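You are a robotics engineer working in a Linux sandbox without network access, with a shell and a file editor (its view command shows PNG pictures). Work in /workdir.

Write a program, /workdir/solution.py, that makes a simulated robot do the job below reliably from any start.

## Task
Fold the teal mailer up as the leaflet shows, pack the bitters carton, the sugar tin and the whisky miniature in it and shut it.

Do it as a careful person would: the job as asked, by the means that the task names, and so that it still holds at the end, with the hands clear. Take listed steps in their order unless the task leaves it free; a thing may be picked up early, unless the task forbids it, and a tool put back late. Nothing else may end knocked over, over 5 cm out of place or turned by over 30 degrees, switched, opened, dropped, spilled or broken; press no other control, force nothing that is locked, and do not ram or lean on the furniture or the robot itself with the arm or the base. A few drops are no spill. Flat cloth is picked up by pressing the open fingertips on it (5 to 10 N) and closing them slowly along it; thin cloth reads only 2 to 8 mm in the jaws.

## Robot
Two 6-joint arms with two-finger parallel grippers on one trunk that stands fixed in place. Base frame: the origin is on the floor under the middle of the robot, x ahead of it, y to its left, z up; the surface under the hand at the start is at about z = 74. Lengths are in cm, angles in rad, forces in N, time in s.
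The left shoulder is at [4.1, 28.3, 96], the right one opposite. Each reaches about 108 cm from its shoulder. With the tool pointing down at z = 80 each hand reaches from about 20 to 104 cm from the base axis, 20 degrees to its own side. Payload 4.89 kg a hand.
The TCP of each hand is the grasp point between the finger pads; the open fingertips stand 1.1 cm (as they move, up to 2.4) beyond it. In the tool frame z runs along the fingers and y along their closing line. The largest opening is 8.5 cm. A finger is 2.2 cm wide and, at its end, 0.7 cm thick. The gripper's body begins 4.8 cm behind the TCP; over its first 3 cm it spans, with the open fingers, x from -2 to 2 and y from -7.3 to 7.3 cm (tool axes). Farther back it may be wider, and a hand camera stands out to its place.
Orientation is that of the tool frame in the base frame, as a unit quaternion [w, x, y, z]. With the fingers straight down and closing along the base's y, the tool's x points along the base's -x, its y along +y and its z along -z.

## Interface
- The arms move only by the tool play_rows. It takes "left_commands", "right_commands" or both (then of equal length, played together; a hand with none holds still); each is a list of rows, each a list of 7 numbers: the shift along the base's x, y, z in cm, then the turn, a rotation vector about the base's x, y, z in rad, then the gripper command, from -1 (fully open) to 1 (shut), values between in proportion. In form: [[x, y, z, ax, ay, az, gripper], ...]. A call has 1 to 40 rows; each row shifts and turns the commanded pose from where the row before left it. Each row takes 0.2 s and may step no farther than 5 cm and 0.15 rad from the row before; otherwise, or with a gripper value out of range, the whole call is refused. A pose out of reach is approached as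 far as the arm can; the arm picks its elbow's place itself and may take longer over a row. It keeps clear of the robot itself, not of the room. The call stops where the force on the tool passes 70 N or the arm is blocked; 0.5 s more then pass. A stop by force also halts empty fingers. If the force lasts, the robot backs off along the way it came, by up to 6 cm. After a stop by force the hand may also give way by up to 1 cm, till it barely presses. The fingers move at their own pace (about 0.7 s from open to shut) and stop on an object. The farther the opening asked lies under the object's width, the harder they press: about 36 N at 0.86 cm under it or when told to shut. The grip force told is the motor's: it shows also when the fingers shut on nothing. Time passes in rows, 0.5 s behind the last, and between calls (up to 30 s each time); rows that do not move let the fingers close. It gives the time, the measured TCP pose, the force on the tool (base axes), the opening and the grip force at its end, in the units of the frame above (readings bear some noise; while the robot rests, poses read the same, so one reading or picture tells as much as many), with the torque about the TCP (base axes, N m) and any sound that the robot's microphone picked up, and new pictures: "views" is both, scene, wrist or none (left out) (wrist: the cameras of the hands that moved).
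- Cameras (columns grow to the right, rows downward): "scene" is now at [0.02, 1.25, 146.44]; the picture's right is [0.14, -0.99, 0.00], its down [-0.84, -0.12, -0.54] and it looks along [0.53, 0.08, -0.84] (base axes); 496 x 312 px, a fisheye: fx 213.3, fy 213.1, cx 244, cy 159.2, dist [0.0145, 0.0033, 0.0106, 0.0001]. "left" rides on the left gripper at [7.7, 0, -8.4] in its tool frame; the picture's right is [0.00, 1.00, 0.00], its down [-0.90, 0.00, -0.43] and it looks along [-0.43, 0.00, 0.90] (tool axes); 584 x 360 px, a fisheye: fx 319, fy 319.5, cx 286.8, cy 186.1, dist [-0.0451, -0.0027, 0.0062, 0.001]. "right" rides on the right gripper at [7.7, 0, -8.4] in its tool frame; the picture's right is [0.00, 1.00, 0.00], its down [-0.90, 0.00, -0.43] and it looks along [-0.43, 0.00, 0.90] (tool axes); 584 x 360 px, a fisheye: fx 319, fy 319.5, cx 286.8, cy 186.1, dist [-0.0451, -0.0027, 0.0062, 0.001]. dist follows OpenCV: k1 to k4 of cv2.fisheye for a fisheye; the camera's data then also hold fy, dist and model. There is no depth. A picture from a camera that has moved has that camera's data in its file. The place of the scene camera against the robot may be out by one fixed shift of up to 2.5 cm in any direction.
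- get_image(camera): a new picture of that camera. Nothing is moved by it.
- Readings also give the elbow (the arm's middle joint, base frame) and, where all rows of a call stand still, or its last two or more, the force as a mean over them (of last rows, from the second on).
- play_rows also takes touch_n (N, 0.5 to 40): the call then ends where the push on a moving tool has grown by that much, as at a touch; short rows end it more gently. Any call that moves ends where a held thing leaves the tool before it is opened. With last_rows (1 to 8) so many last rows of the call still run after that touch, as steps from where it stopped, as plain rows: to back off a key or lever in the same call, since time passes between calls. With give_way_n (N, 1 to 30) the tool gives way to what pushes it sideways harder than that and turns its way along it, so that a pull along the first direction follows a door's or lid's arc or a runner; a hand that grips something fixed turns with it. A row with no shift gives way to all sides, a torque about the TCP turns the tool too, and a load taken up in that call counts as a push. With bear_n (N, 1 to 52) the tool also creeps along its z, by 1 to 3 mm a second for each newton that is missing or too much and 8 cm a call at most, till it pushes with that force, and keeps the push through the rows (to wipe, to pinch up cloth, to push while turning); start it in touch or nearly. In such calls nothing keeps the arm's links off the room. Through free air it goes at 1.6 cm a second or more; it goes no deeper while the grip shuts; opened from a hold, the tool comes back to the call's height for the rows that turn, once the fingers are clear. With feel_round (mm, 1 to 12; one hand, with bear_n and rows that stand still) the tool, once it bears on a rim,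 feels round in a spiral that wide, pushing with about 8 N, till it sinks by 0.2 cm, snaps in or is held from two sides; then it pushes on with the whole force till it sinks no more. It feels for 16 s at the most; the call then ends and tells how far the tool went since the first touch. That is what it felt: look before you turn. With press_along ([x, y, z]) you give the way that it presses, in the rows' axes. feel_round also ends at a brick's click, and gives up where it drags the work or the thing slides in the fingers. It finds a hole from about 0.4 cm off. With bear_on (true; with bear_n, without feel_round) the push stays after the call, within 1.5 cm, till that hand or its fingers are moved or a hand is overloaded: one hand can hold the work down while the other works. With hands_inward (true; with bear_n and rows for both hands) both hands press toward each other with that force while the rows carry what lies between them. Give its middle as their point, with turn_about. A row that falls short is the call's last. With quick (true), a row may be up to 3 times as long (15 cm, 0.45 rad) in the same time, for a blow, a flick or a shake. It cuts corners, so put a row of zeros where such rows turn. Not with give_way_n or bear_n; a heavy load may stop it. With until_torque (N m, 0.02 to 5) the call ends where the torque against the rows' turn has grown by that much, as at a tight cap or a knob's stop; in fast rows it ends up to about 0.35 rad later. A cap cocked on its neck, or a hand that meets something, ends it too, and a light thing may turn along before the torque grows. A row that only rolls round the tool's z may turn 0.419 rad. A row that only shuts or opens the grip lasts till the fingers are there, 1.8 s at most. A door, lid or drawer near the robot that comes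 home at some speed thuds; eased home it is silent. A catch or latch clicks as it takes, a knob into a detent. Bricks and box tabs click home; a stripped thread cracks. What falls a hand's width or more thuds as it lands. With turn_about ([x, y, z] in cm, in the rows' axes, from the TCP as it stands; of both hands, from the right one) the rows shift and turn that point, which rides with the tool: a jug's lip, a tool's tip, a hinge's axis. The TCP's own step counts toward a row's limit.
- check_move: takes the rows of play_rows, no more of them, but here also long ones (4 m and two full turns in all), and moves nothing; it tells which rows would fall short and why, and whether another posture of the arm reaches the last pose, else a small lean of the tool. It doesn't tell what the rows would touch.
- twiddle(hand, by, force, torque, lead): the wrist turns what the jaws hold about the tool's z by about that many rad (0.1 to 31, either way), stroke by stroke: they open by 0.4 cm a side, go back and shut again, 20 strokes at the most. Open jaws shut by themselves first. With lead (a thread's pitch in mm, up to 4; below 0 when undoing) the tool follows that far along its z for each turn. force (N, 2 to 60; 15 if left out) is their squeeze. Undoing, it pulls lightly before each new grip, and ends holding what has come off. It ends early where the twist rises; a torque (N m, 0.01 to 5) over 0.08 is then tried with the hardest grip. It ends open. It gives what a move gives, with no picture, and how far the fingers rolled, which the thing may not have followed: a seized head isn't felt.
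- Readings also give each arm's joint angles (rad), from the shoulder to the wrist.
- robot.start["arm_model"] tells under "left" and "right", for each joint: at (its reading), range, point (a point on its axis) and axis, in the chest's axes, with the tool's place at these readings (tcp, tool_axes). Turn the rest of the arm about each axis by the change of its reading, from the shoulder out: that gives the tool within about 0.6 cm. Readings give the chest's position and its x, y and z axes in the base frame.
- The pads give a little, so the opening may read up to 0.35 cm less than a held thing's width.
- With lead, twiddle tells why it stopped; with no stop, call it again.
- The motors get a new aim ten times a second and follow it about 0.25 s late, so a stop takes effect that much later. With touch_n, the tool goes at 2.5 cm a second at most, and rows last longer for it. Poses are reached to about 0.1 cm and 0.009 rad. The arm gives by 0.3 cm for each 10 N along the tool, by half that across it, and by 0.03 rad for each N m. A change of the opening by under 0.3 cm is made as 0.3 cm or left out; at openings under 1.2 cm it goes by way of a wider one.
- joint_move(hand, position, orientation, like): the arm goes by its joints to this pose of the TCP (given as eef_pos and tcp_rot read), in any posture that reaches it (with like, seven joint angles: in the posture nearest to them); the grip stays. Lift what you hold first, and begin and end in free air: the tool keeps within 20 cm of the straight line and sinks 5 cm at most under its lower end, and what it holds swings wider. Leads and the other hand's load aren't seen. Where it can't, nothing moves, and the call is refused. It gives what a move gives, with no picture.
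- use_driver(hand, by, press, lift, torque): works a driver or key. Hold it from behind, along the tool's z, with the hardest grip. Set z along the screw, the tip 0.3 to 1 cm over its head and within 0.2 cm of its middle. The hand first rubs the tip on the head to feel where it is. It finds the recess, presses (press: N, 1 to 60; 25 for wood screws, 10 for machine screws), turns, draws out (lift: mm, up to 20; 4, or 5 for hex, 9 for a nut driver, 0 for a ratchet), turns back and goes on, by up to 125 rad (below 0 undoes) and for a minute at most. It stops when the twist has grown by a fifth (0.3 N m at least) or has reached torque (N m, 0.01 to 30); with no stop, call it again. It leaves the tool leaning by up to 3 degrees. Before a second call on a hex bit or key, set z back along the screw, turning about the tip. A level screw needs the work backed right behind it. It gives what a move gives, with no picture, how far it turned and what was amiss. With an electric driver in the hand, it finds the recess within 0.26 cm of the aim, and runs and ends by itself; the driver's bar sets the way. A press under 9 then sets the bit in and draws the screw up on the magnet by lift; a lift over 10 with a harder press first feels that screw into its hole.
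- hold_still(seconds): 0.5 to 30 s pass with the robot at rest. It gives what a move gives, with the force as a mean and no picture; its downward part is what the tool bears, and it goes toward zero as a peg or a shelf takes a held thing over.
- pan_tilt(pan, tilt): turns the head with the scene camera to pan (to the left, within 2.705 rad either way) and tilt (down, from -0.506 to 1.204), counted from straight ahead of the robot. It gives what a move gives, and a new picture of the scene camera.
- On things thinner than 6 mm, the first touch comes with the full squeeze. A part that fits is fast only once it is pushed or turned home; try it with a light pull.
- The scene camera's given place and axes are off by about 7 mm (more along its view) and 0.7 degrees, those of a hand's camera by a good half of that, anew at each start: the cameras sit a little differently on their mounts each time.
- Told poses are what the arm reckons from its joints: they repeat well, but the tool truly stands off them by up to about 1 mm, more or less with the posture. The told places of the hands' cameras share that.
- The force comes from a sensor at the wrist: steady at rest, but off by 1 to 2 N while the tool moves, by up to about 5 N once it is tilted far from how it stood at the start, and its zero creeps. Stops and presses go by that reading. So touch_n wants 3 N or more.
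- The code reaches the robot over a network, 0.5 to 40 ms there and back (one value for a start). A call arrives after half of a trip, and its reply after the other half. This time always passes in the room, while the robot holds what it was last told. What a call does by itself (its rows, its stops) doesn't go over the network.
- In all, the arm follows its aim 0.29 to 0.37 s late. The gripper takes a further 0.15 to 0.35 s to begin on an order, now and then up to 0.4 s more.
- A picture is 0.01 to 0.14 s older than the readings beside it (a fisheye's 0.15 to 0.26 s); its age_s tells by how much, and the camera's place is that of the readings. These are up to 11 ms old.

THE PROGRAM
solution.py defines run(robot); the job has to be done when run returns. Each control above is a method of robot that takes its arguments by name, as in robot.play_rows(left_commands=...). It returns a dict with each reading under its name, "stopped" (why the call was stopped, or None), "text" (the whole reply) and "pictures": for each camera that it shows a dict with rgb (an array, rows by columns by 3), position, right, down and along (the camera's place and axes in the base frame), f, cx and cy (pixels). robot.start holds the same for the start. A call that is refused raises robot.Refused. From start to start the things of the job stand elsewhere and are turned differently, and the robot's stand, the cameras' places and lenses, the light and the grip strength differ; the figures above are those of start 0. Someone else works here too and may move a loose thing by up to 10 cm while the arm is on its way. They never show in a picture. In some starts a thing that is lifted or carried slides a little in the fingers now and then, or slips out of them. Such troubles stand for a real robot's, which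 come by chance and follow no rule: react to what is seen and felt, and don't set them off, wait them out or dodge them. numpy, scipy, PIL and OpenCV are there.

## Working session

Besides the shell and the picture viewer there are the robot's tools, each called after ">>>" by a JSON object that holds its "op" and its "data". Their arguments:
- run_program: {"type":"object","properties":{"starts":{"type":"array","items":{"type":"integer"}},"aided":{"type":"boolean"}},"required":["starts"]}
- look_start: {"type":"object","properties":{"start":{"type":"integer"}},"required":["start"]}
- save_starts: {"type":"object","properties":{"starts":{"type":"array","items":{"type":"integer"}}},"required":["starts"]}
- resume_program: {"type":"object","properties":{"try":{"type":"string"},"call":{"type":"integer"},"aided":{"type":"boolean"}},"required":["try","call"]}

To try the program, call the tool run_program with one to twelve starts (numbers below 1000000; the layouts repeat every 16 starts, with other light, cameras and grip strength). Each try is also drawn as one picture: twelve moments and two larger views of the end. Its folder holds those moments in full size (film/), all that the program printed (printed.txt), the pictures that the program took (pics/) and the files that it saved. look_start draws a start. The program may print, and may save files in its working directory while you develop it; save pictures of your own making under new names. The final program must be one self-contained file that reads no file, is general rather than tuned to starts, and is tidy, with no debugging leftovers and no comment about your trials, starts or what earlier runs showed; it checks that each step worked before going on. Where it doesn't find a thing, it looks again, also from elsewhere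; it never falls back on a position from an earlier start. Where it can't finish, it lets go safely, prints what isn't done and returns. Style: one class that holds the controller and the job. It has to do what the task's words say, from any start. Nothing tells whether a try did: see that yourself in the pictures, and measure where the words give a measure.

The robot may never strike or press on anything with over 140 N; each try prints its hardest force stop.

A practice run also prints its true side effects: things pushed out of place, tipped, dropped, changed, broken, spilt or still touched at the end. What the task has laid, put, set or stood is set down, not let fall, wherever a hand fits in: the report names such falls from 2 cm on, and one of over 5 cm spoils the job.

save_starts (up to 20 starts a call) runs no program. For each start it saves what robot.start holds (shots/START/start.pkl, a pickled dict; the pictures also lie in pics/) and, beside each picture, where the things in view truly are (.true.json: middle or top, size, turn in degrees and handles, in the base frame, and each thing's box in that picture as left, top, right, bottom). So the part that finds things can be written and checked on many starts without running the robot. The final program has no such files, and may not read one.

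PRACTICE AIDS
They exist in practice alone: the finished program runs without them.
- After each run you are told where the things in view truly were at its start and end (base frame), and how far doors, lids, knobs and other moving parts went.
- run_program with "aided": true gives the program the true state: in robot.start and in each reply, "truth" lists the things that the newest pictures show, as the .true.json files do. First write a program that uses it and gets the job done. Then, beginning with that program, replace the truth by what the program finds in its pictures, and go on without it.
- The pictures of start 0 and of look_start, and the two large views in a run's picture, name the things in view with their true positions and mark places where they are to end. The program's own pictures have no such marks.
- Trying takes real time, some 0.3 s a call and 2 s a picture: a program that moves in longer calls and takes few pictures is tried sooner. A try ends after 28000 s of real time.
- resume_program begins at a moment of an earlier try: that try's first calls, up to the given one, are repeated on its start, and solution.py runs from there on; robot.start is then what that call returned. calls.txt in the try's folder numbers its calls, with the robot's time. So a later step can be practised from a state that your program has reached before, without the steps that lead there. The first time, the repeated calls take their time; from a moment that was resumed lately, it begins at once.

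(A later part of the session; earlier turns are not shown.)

>>> {"op": "run_program", "data": {"starts": [0], "aided": true}}

```text
start 0: the program ran to its end; ended at 23 s after 11 calls; force stops 0; side effects: none; picture: runs/002_start0/film.png
truly, at the start (base frame, cm): teal mailer middle [60.6, 5.2, 74.1], turned -81.0 degrees; bitters carton middle [70.7, -33.0, 74.9], turned -9.0 degrees; teal mailer inside top [61.0, 5.3, 74.3], turned -81.0 degrees; sugar tin middle [56.6, -27.0, 74.9], turned -95.0 degrees; whisky miniature middle [75.1, 43.9, 75.0], turned 24.0 degrees; teal mailer left inner wall middle [57.7, 24.7, 74.1], turned to 0.0 degrees (shut 90.0, open 0.0); teal mailer left wall top middle [58.2, 21.2, 74.1], turned to 0.0 degrees (shut 90.0, open 0.0); teal mailer left front ear middle [50.2, 15.3, 74.1], turned to -0.0 degrees (shut 90.0, open 0.0); teal mailer left outer wall middle [58.8, 17.7, 74.1], turned to -0.0 degrees (shut 90.0, open 0.0); teal mailer left back ear middle [67.6, 17.9, 74.1], turned to 0.0 degrees (shut 90.0, open 0.0); teal mailer front wall middle [51.9, 3.9, 74.1], turned to 0.0 degrees (shut 90.0, open 0.0); teal mailer right inner wall middle [63.6, -14.3, 74.1], turned to 0.0 degrees (shut 90.0, open 0.0); teal mailer right front ear middle [53.7, -7.5, 74.1], turned to -0.0 degrees (shut 90.0, open 0.0); teal mailer right wall top middle [63.0, -10.8, 74.1], turned to 0.0 degrees (shut 90.0, open 0.0); teal mailer back wall middle [69.4, 6.5, 74.1], turned to -0.0 degrees (shut 90.0, open 0.0); teal mailer right outer wall middle [62.5, -7.2, 74.1], turned to -0.0 degrees (shut 90.0, open 0.0)
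truly, at the end (base frame, cm): teal mailer middle [60.6, 5.2, 74.1], turned -81.0 degrees; bitters carton middle [70.7, -33.0, 74.9], turned -9.0 degrees; teal mailer inside top [61.0, 5.3, 74.3], turned -81.0 degrees; sugar tin middle [56.6, -27.0, 74.9], turned -95.0 degrees; whisky miniature middle [75.1, 43.9, 75.0], turned 24.0 degrees; teal mailer lid middle [78.1, 7.9, 74.1], turned to -0.0 degrees (shut 90.0, open 0.0); teal mailer tuck flap middle [86.4, 9.1, 74.1], turned to -0.0 degrees (shut 90.0, open 0.0); teal mailer back wall middle [69.4, 6.5, 74.1], turned to -0.0 degrees (shut 90.0, open 0.0); teal mailer left lid wing middle [76.5, 18.3, 74.1], turned to 0.0 degrees (shut 90.0, open 0.0); teal mailer right lid wing middle [79.7, -2.6, 74.1], turned to 0.0 degrees (shut 90.0, open 0.0); teal mailer left back ear middle [67.6, 17.9, 74.1], turned to 0.0 degrees (shut 90.0, open 0.0); teal mailer right back ear middle [71.0, -4.8, 74.1], turned to 0.0 degrees (shut 90.0, open 0.0); teal mailer left outer wall middle [58.8, 17.7, 74.1], turned to -0.0 degrees (shut 90.0, open 0.0); teal mailer right outer wall middle [62.5, -7.2, 74.1], turned to -0.0 degrees (shut 90.0, open 0.0); teal mailer left wall top middle [58.2, 21.2, 74.1], turned to 0.0 degrees (shut 90.0, open 0.0); teal mailer right wall top middle [63.0, -10.8, 74.1], turned to 0.0 degrees (shut 90.0, open 0.0)
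truly, parts that move: teal mailer left inner wall turns from 90 (shut) to 0 (open) degrees: 0 at the start, 0 to 0 on the way, 0 at the end; teal mailer left wall top turns from 90 (shut) to 0 (open) degrees: 0 at the start, 0 to 0 on the way, 0 at the end; teal mailer left front ear turns from 90 (shut) to 0 (open) degrees: -0 at the start, -0 to -0 on the way, -0 at the end; teal mailer left outer wall turns from 90 (shut) to 0 (open) degrees: -0 at the start, -0 to -0 on the way, -0 at the end; teal mailer left back ear turns from 90 (shut) to 0 (open) degrees: 0 at the start, 0 to 0 on the way, 0 at the end; teal mailer front wall turns from 90 (shut) to 0 (open) degrees: 0 at the start, 0 to 0 on the way, 0 at the end; teal mailer right inner wall turns from 90 (shut) to 0 (open) degrees: 0 at the start, 0 to 0 on the way, 0 at the end; teal mailer right front ear turns from 90 (shut) to 0 (open) degrees: -0 at the start, -0 to -0 on the way, -0 at the end
e: [0.26, -1.02, -0.22]
left_torque: [0.22, -0.04, -0.03]
left_grip_width: 8.52
left_finger_force: 0.1
left_joint angles: [0.145, 0.572, 0.0, 1.585, 1.733, 1.45, 0.265]
left_elbow: [28.71, 38.02, 131.71]
right_eef_pos: [51.97, -39.99, 104.99]
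right_tcp_rot: [0.0, 0.0, 1.0, 0.0]
right_contact_force: [0.0, 0.2, -0.3]
right_mean force: [-0.01, -0.01, -0.18]
right_torque: [-0.05, 0.01, 0.03]
right_grip_width: 8.52
right_finger_force: 0.1
right_joint angles: [-0.253, -0.098, 0.0, 1.902, 1.806, 1.571, -0.253]
right_elbow: [2.2, -40.31, 138.29]
left joints allow a turn about the tool's z of: [3.316, -2.793]
chest position: [0.01, -0.0, 95.99]
chest axes: [[1.0, 0.0, 0.0], [0.0, 1.0, 0.0], [0.0, 0.0, 1.0]]
head pan, tilt: [0.143, 1.005]
time_s: 21.5
left_eef_pos: [77.93, 8.95, 85.97]
left_tcp_rot: [-0.22, -0.075, 0.972, -0.018]
left_contact_force: [0.0, -0.8, -0.2]
left_mean force: [0.39, -1.2, 0.74]
left_torque: [0.08, 0.0, 0.0]
left_grip_width: 8.52
left_finger_force: 0.0
left_joint angles: [0.213, 1.145, 0.0, 0.466, 1.194, 1.415, 0.333]
left_elbow: [43.68, 33.11, 113.51]
right_eef_pos: [51.96, -40.03, 104.99]
right_tcp_rot: [0.0, 0.0, 1.0, 0.0]
right_contact_force: [-0.1, -0.2, 0.4]
right_mean force: [-0.08, -0.06, 0.08]
right_torque: [0.03, -0.01, 0.01]
right_grip_width: 8.52
right_finger_force: 0.0
right_joint angles: [-0.253, -0.098, 0.0, 1.902, 1.806, 1.571, -0.253]
right_elbow: [2.2, -40.31, 138.29]
left joints allow a turn about the tool's z of: [3.316, -2.618]
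chest position: [0.01, -0.0, 95.99]
chest axes: [[1.0, 0.0, 0.0], [0.0, 1.0, 0.0], [0.0, 0.0, 1.0]]
head pan, tilt: [0.143, 1.005]
time_s: 23.4
left_eef_pos: [78.0, 8.99, 96.02]
left_tcp_rot: [0.001, -0.001, 1.0, 0.0]
left_contact_force: [-0.3, -0.4, 0.0]
left_mean force: [0.04, -0.28, -0.2]
left_torque: [0.04, -0.04, 0.01]
left_grip_width: 0.0
left_finger_force: 25.6
left_joint angles: [0.26, 0.764, 0.0, 0.974, 1.738, 1.571, 0.262]
left_elbow: [34.21, 33.8, 126.68]
right_eef_pos: [51.95, -40.0, 104.99]
right_tcp_rot: [0.0, 0.0, 1.0, 0.0]
right_contact_force: [-0.3, -0.2, -0.1]
right_mean force: [-0.18, -0.12, -0.15]
right_torque: [0.03, -0.04, 0.0]
right_grip_width: 8.52
right_finger_force: 0.0
right_joint angles: [-0.253, -0.098, 0.0, 1.902, 1.806, 1.571, -0.253]
right_elbow: [2.2, -40.31, 138.29]
left joints allow a turn about the tool's z of: [3.316, -2.793]
chest position: [-0.0, -0.0, 95.99]
chest axes: [[1.0, 0.0, 0.0001], [0.0, 1.0, 0.0], [-0.0001, 0.0, 1.0]]
head pan, tilt: [0.143, 1.005]
```

```bash
cd /workdir; ls -R runs | head -70; head -c 600 runs/002_start0/printed.txt; cat runs/002_start0/calls.txt | cut -c1-200
```

```text
runs:
002_start0

runs/002_start0:
calls.txt
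film
film.png
pics
printed.txt
solution.py

runs/002_start0/film:
00_0s.png
01_0s.png
02_7s.png
03_7s.png
04_7s.png
05_12s.png
06_12s.png
07_19s.png
08_19s.png
09_19s.png
10_23s.png
11_23s.png

runs/002_start0/pics:
000_left.json
000_left.png
000_right.json
000_right.png
000_scene.json
000_scene.png
002_left.json
002_left.png
003_left.json
003_left.png
005_left.json
005_left.png
006_left.json
006_left.png
007_left.json
007_left.png
009_left.json
009_left.png
010_left.json
010_left.png
011_left.json
011_left.png
013_left.json
013_left.png
014_left.json
014_left.png
[{"name": "teal mailer", "centre": [60.6, 5.2, 74.1], "size": [18.6, 11.3, 0.3], "yaw": -81.0, "tilt": 0, "foot_top_z": [74.0, 74.3]}, {"1 2.1 s play_rows
2 4.5 s play_rows
3 6.6 s play_rows
4 8.7 s play_rows
5 10.4 s play_rows
6 12.4 s play_rows
7 15.5 s play_rows
8 17.4 s play_rows
9 19.2 s play_rows
10 21.5 s play_rows
11 23.4 s play_rows
```

View /workdir/runs/002_start0/film.png

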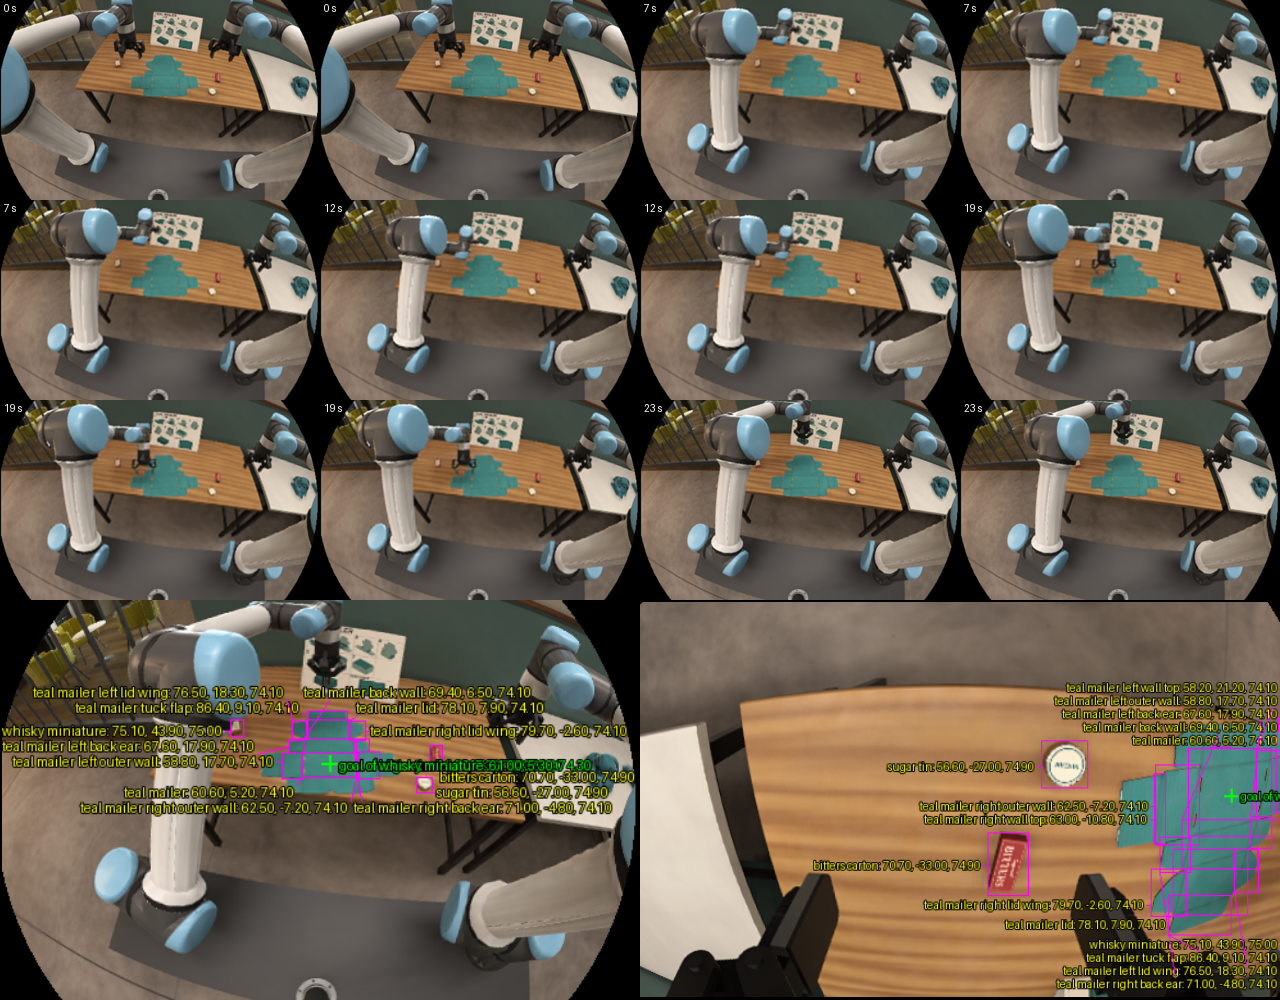

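```bash
cd /workdir; cat > tmp/mont.py <<'E'
import sys,cv2,numpy as np,os
# usage: mont.py out cols scale files...
out=sys.argv[1];cols=int(sys.argv[2]);sc=float(sys.argv[3]);fs=sys.argv[4:]
ims=[]
for f in fs:
    im=cv2.imread(f)
    im=cv2.resize(im,None,fx=sc,fy=sc,interpolation=cv2.INTER_CUBIC if sc>1 else cv2.INTER_AREA)
    cv2.putText(im,os.path.basename(f)[:-4],(4,14),0,0.5,(0,255,255),1)
    ims.append(im)
H=max(i.shape[0] for i in ims);W=max(i.shape[1] for i in ims)
rows=(len(ims)+cols-1)//cols
M=np.zeros((rows*H,cols*W,3),np.uint8)
for k,im in enumerate(ims):
    r,c=divmod(k,cols);M[r*H:r*H+im.shape[0],c*W:c*W+im.shape[1]]=im
cv2.imwrite(out,M)
E
P=runs/002_start0/pics
python3 - <<'E'
import cv2
for n in ['002','003','005','006','007']:
    im=cv2.imread(f'/workdir/runs/002_start0/pics/{n}_left.png'); cv2.imwrite(f'/workdir/tmp/L{n}.png',cv2.rotate(im,cv2.ROTATE_180))
E
python3 tmp/mont.py tmp/m.png 2 1.6 tmp/L003.png tmp/L005.png tmp/L007.png tmp/L006.png;python3 tmp/mont.py tmp/m1.png 1 3 tmp/L002.png; python3 tmp/mont.py tmp/m2.png 2 1.6 $P/009* $P/01*.png 2>/dev/null || python3 tmp/mont.py tmp/m2.png 2 1.6 $P/009_left.png $P/01*.png
```

```text
(no output)
```

View /workdir/tmp/m.png

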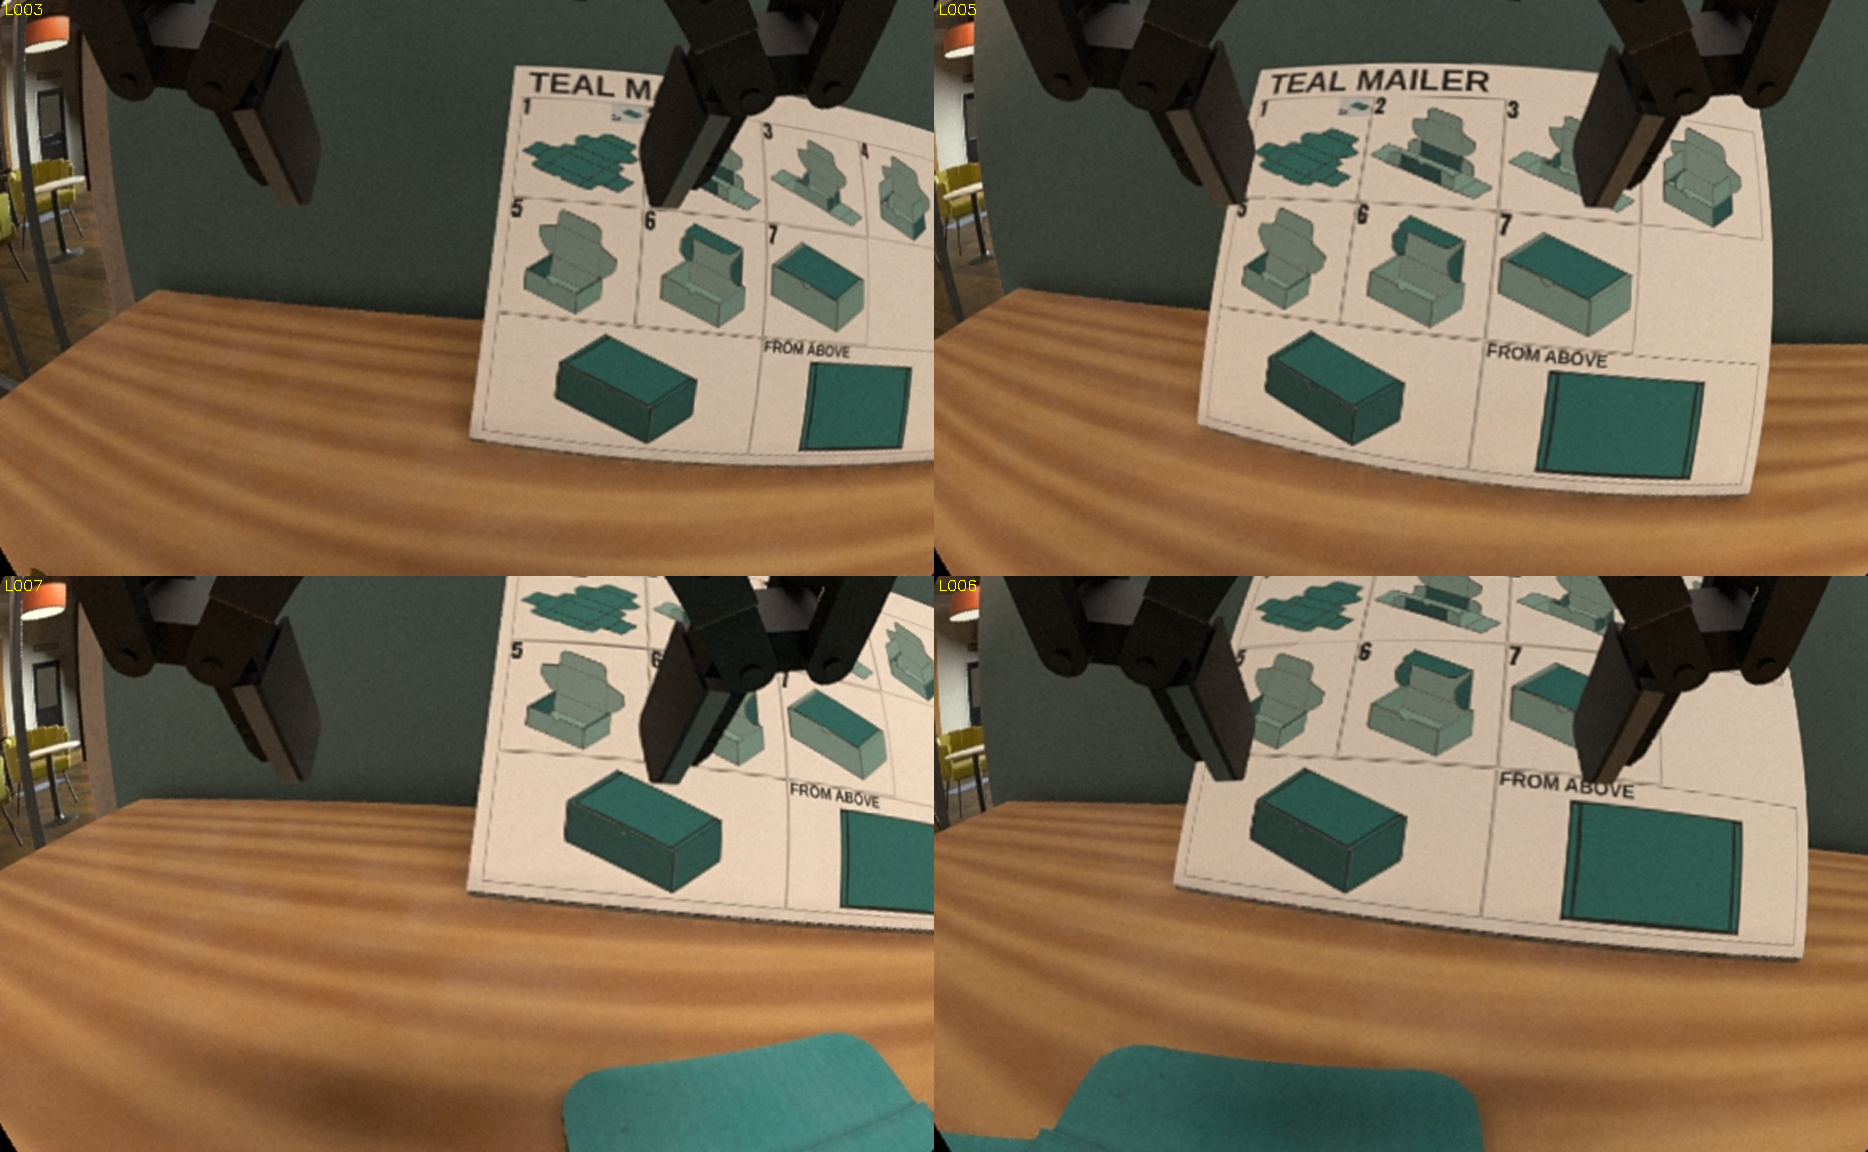

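View /workdir/tmp/m1.png

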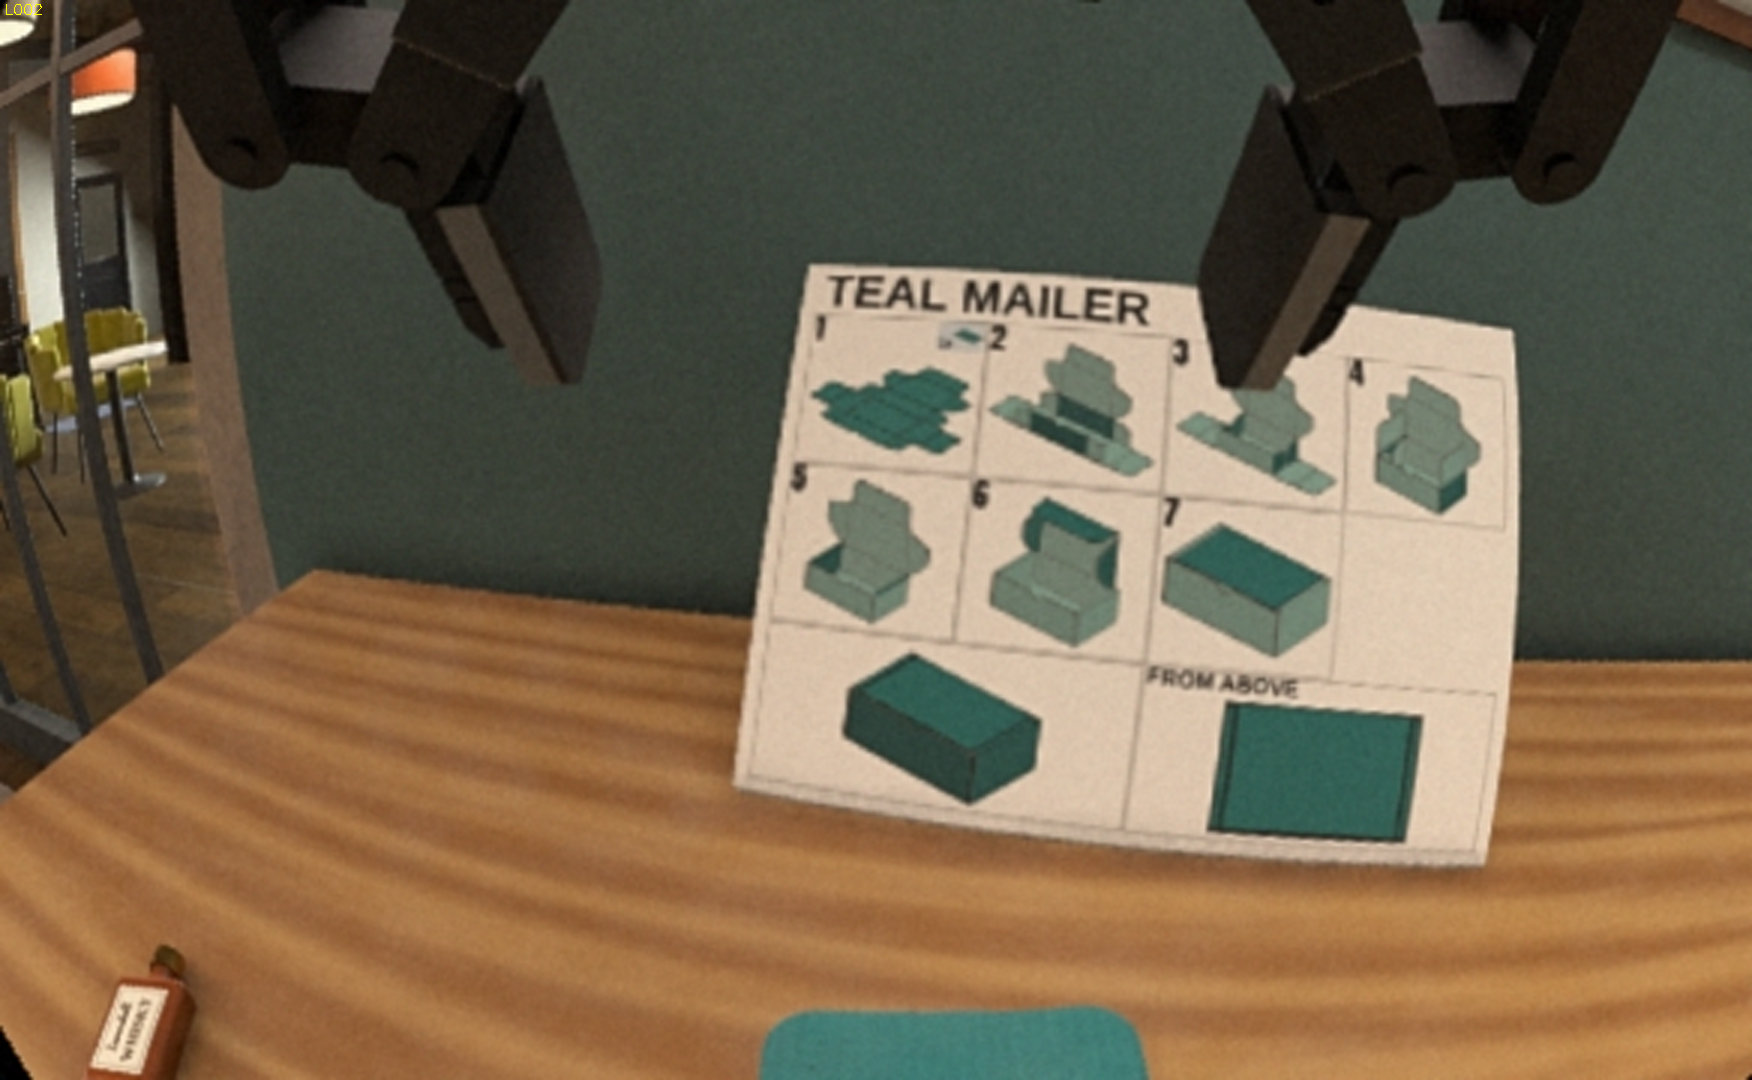

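View /workdir/tmp/m2.png

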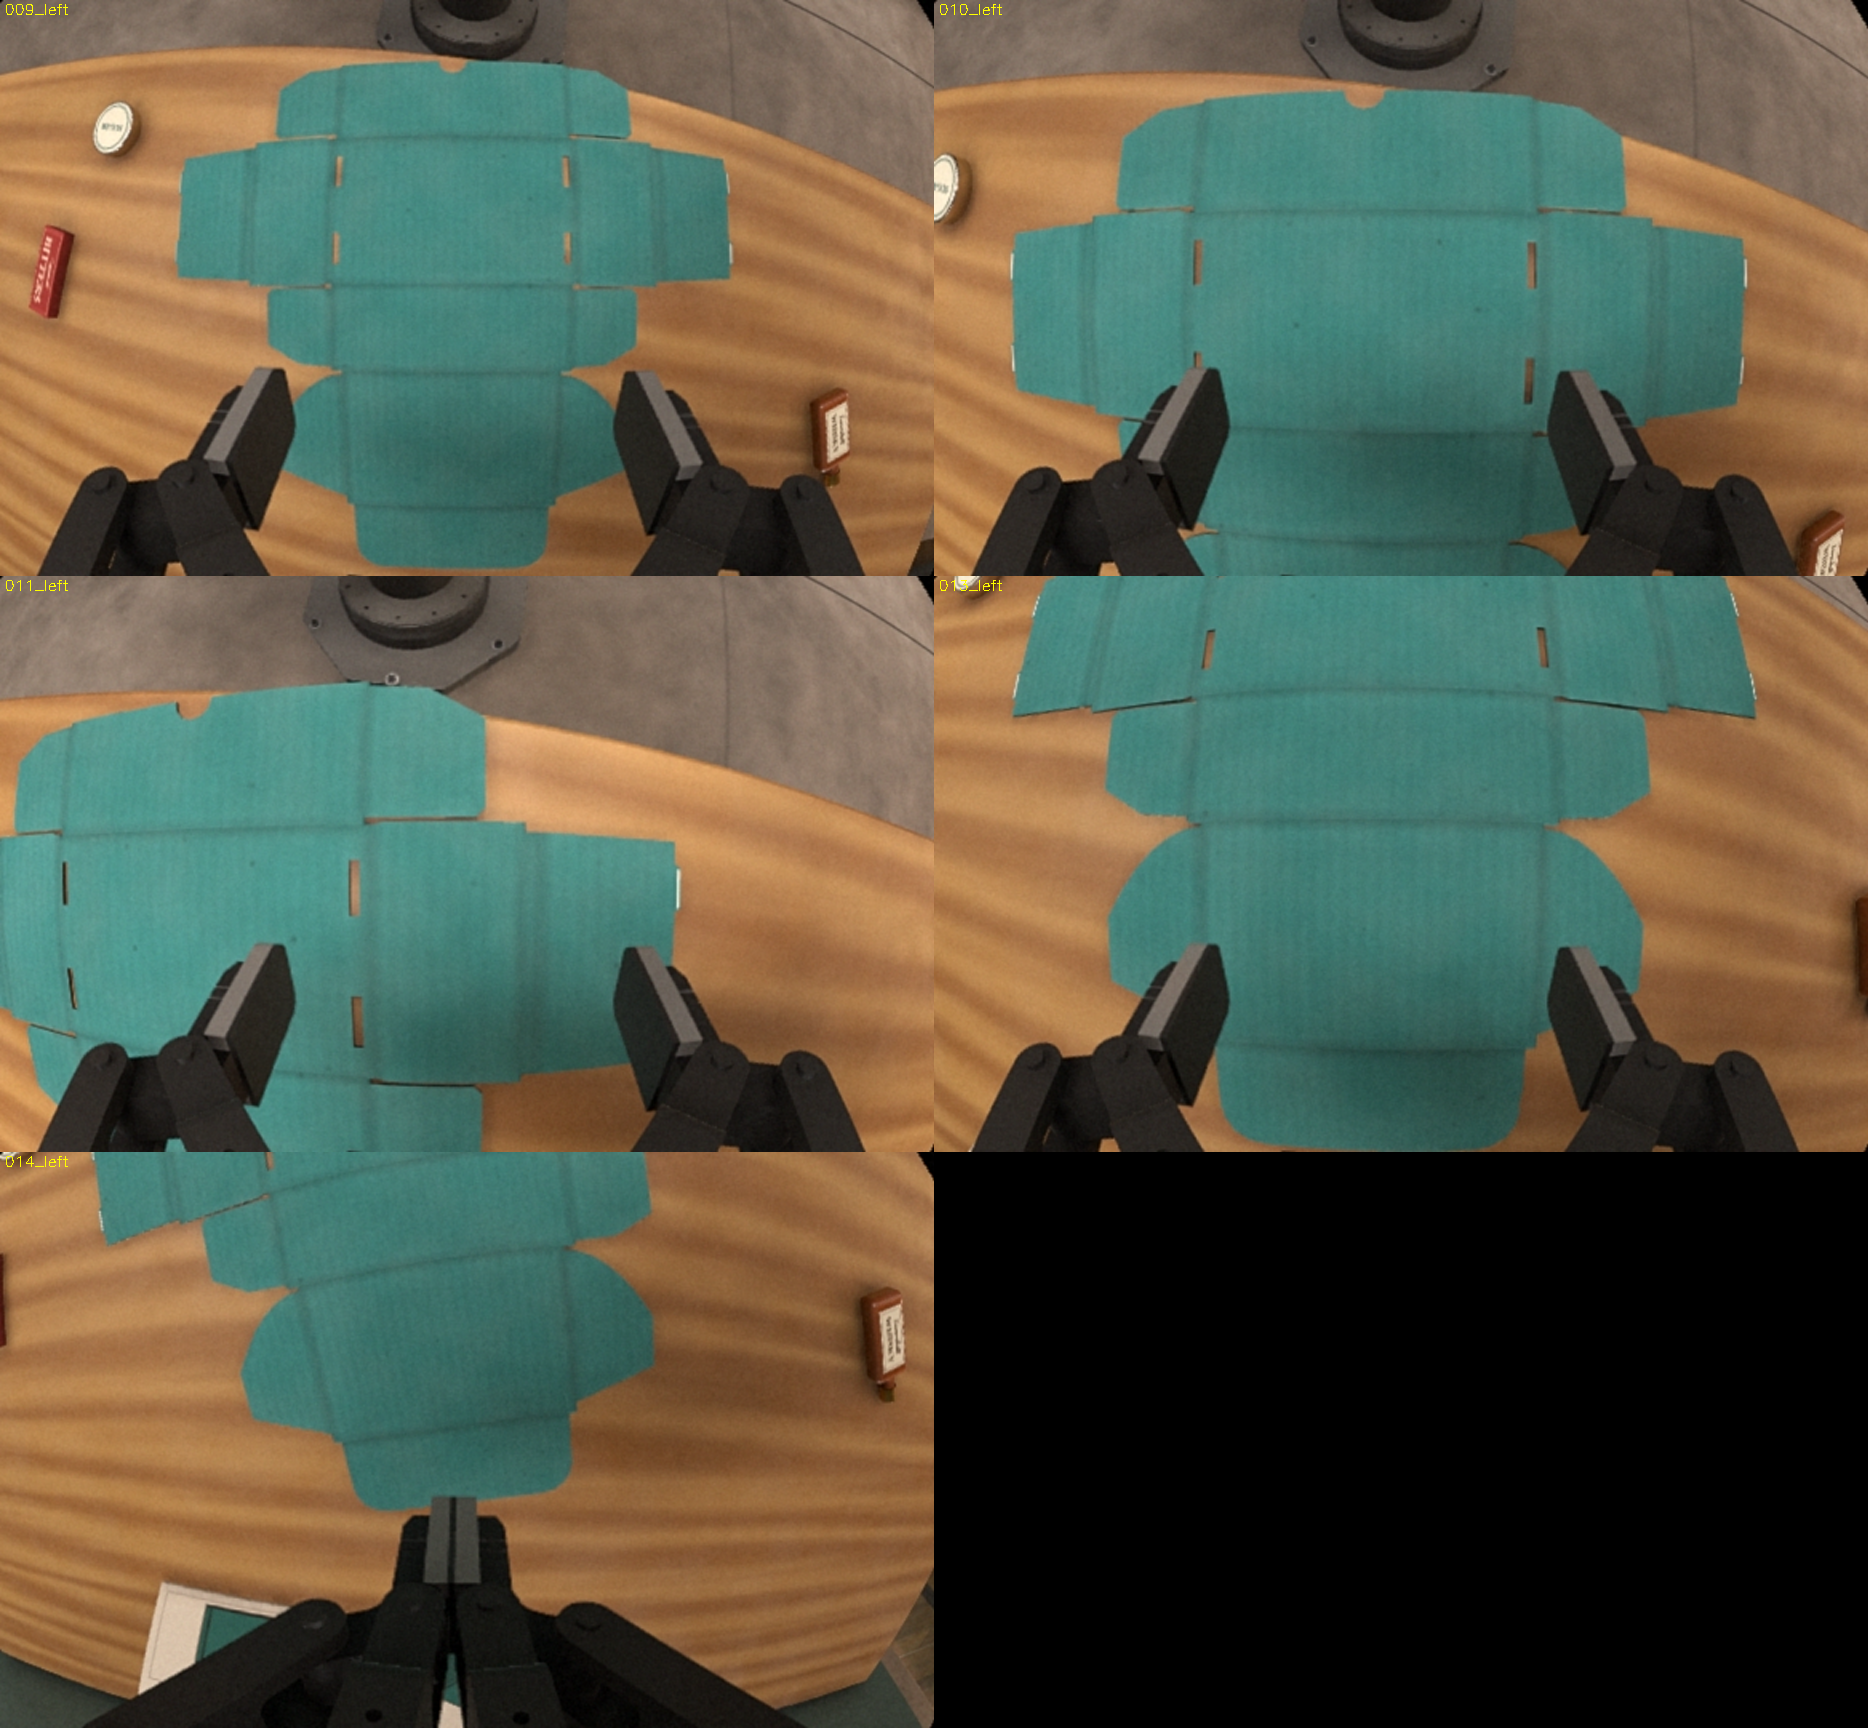

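```bash
cd /workdir; mkdir -p dev; cat > dev/cam.py <<'E'
import json, numpy as np, cv2
def load(path):
    c=json.load(open(path.replace('.png','.json')))
    c={k:(np.array(v) if isinstance(v,list) else v) for k,v in c.items()}
    c['rgb']=cv2.imread(path)[:,:,::-1].copy()
    return c
def project(c,P):
    d=np.asarray(P,float)-c['position']
    x,y,z=d@c['right'],d@c['down'],d@c['along']
    r=np.hypot(x,y)+1e-12; t=np.arctan2(r,z); k=c['dist']; t2=t*t
    td=t*(1+t2*(k[0]+t2*(k[1]+t2*(k[2]+t2*k[3]))))
    return np.stack([c['cx']+c['f']*td*x/r,c['cy']+c['fy']*td*y/r],-1)
def rays(c,uv):
    uv=np.asarray(uv,float)
    x=(uv[...,0]-c['cx'])/c['f'];y=(uv[...,1]-c['cy'])/c['fy']
    td=np.hypot(x,y)+1e-12;t=td.copy();k=c['dist']
    for _ in range(8):
        t2=t*t;t=td/(1+t2*(k[0]+t2*(k[1]+t2*(k[2]+t2*k[3]))))
    s=np.sin(t)/td
    return (x*s)[...,None]*c['right']+(y*s)[...,None]*c['down']+np.cos(t)[...,None]*c['along']
def ortho(c,origin,yaw,x0,x1,y0,y1,res,z):
    xs=np.arange(x0,x1,res);ys=np.arange(y1,y0,-res)
    X,Y=np.meshgrid(xs,ys);cs,sn=np.cos(yaw),np.sin(yaw)
    P=np.stack([origin[0]+cs*X-sn*Y,origin[1]+sn*X+cs*Y,np.full_like(X,z)],-1)
    uv=project(c,P).astype(np.float32)
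    return cv2.remap(c['rgb'],uv[...,0],uv[...,1],cv2.INTER_CUBIC)
E
cat > tmp/a.py <<'E'
import sys; sys.path.insert(0,'dev')
from cam import *
import glob
# average pivots in mailer frame
acc={}
for i in range(16):
    T={}
    for c in ['scene','left','right']:
        for t in json.load(open(f'shots/{i}/pics/000_{c}.true.json'))['things']: T[t['name']]=t
    l=np.array(T['teal mailer left outer wall']['pivot']);r=np.array(T['teal mailer right outer wall']['pivot'])
    if 'teal mailer left inner wall' in T and 'teal mailer right inner wall' in T:
        l=np.array(T['teal mailer left inner wall']['pivot']);r=np.array(T['teal mailer right inner wall']['pivot'])
    yaw=np.arctan2(*(r-l)[1::-1]);o=np.array(T['teal mailer']['centre'])
    R=np.array([[np.cos(yaw),np.sin(yaw),0],[-np.sin(yaw),np.cos(yaw),0],[0,0,1]])
    if i==0: print(np.degrees(yaw))
    for n,t in T.items():
        if 'pivot' in t:
            acc.setdefault(n,[]).append(np.r_[R@(np.array(t['pivot'])-o),R@(np.array(t['centre'])-o),R@(np.array(t.get('handles',[o])[0])-o)])
for n,v in acc.items(): print(n,len(v),np.round(np.mean(v,0),2)[[0,1,3,4,6,7]],np.round(np.std(v,0).max(),2))
res=0.04
ims=[]
for n in ['009','010','013']:
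    c=load(f'runs/002_start0/pics/{n}_left.png')
    im=ortho(c,[60.63,5.22],np.radians(-81.4),-25,25,-14,31,res,74.25)[:,:,::-1].copy()
    ims.append(im)
im=ims[0].copy()
yy=lambda y:int((31-y)/res); xx=lambda x:int((x+25)/res)
im[yy(4):]=ims[1][yy(4):]
for x in range(-24,25,2):
    cv2.putText(im,str(x),(xx(x)-8,12),0,.4,(255,255,255),1)
    for y in range(-12,31,2): cv2.circle(im,(xx(x),yy(y)),1,(0,255,255),-1)
for y in range(-12,31,2): cv2.putText(im,str(y),(0,yy(y)+4),0,.4,(255,255,255),1)
cv2.imwrite('tmp/m.png',im)
E
python3 tmp/a.py
```

```text
-81.45204651610726Traceback (most recent call last):
  File "/workdir/tmp/a.py", line 10, in <module>
    l=np.array(T['teal mailer left outer wall']['pivot']);r=np.array(T['teal mailer right outer wall']['pivot'])
                                                                     ~^^^^^^^^^^^^^^^^^^^^^^^^^^^^^^^^
KeyError: 'teal mailer right outer wall'
```

View /workdir/tmp/m.png

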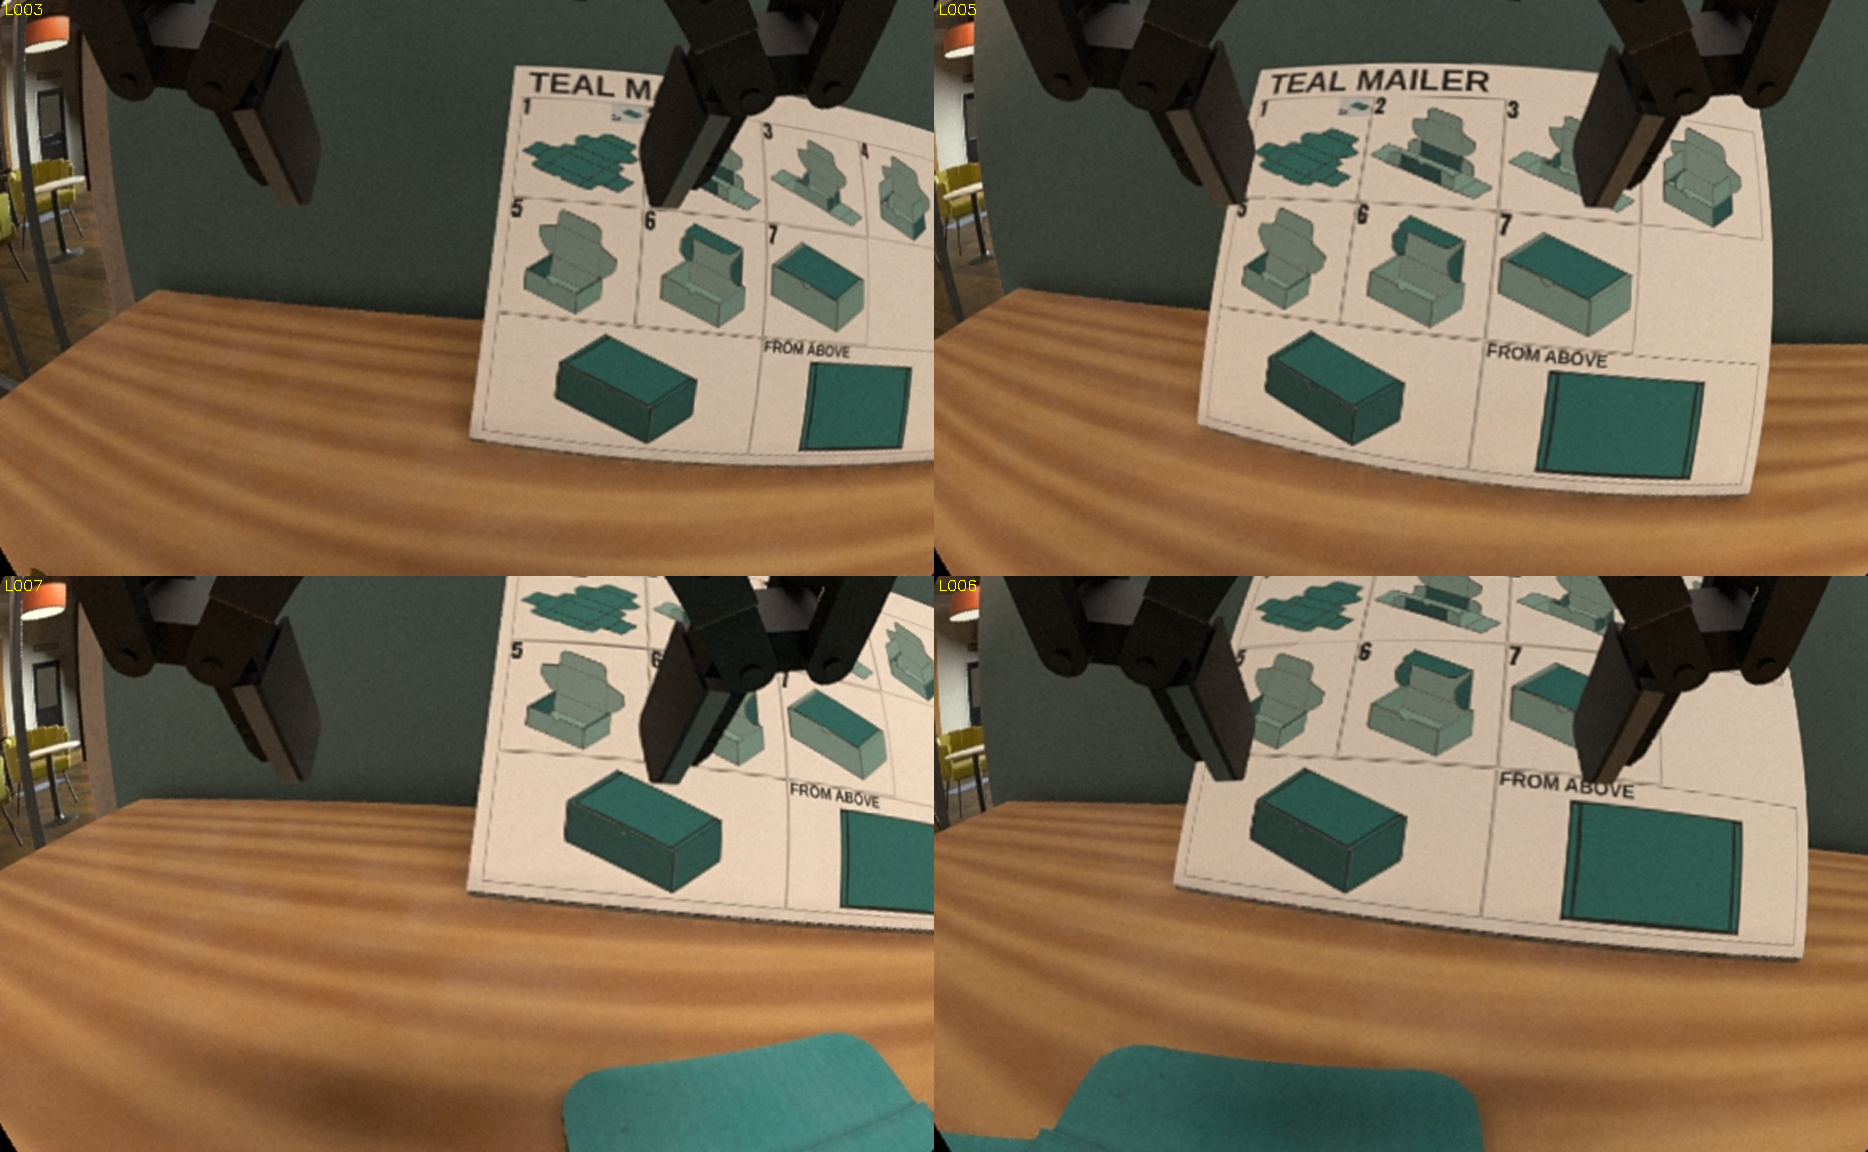

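```bash
cd /workdir; python3 - <<'E'
s=open('tmp/a.py').read()
a=s.index("    l=np.array(T['teal mailer left outer");b=s.index("    R=np.array")
s=s[:a]+"    yaw=np.radians(T['teal mailer']['yaw']);o=np.array(T['teal mailer']['centre'])\n"+s[b:]
s=s.replace('res=0.04','res=0.045')
open('tmp/a.py','w').write(s)
E
rm tmp/m.png; python3 tmp/a.py; grep -o '"name": "[^"]*"' runs/002_start0/printed.txt | sort | uniq -c
```

```text
-81.0
teal mailer left inner wall 14 [-1.650e+01  2.000e-02 -1.970e+01  2.000e-02 -2.214e+01  1.000e-02] 0.13
teal mailer left wall top 15 [-15.82   0.02 -16.17   0.03   0.     0.  ] 0.1
teal mailer left front ear 14 [ -9.    -8.97 -11.52  -8.74 -13.45  -8.36] 0.08
teal mailer left outer wall 15 [-9.330e+00  1.000e-02 -1.259e+01  0.000e+00  0.000e+00  0.000e+00] 0.08
teal mailer left back ear 14 [ -8.97   9.   -11.5    8.79 -13.43   8.39] 0.08
teal mailer front wall 12 [-0.01 -5.66  0.   -8.87  0.    0.  ] 0.07
teal mailer right inner wall 12 [1.651e+01 0.000e+00 1.972e+01 1.000e-02 2.214e+01 1.000e-02] 0.12
teal mailer right front ear 13 [ 8.98 -8.97 11.51 -8.77 13.44 -8.36] 0.09
teal mailer right wall top 13 [ 1.583e+01  1.000e-02  1.619e+01 -1.000e-02  0.000e+00  0.000e+00] 0.1
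teal mailer back wall 11 [-0.    5.66  0.    8.91  0.    0.  ] 0.05
teal mailer right outer wall 11 [9.330e+00 1.000e-02 1.261e+01 0.000e+00 0.000e+00 0.000e+00] 0.06
teal mailer left lid wing 9 [ -8.21  17.47 -10.63  17.67 -13.01  18.77] 0.08
teal mailer lid 6 [-0.000e+00  1.213e+01 -1.000e-02  1.764e+01  0.000e+00  0.000e+00] 0.11
teal mailer tuck flap 4 [ 0.07 23.1   0.03 26.03  0.05 28.12] 0.11
teal mailer right lid wing 7 [ 8.19 17.47 10.6  17.67 13.01 18.79] 0.09
teal mailer right back ear 5 [ 8.97  8.97 11.49  8.79 13.43  8.39] 0.06
      3 "name": "bitters carton"
      3 "name": "sugar tin"
      3 "name": "teal mailer back wall"
      2 "name": "teal mailer front wall"
      3 "name": "teal mailer inside"
      3 "name": "teal mailer left back ear"
      1 "name": "teal mailer left front ear"
      2 "name": "teal mailer left inner wall"
      2 "name": "teal mailer left lid wing"
      3 "name": "teal mailer left outer wall"
      3 "name": "teal mailer left wall top"
      2 "name": "teal mailer lid"
      2 "name": "teal mailer right back ear"
      1 "name": "teal mailer right front ear"
      1 "name": "teal mailer right inner wall"
      2 "name": "teal mailer right lid wing"
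      3 "name": "teal mailer right outer wall"
      1 "name": "teal mailer right wall top"
      2 "name": "teal mailer tuck flap"
      3 "name": "teal mailer"
      3 "name": "whisky miniature"
```

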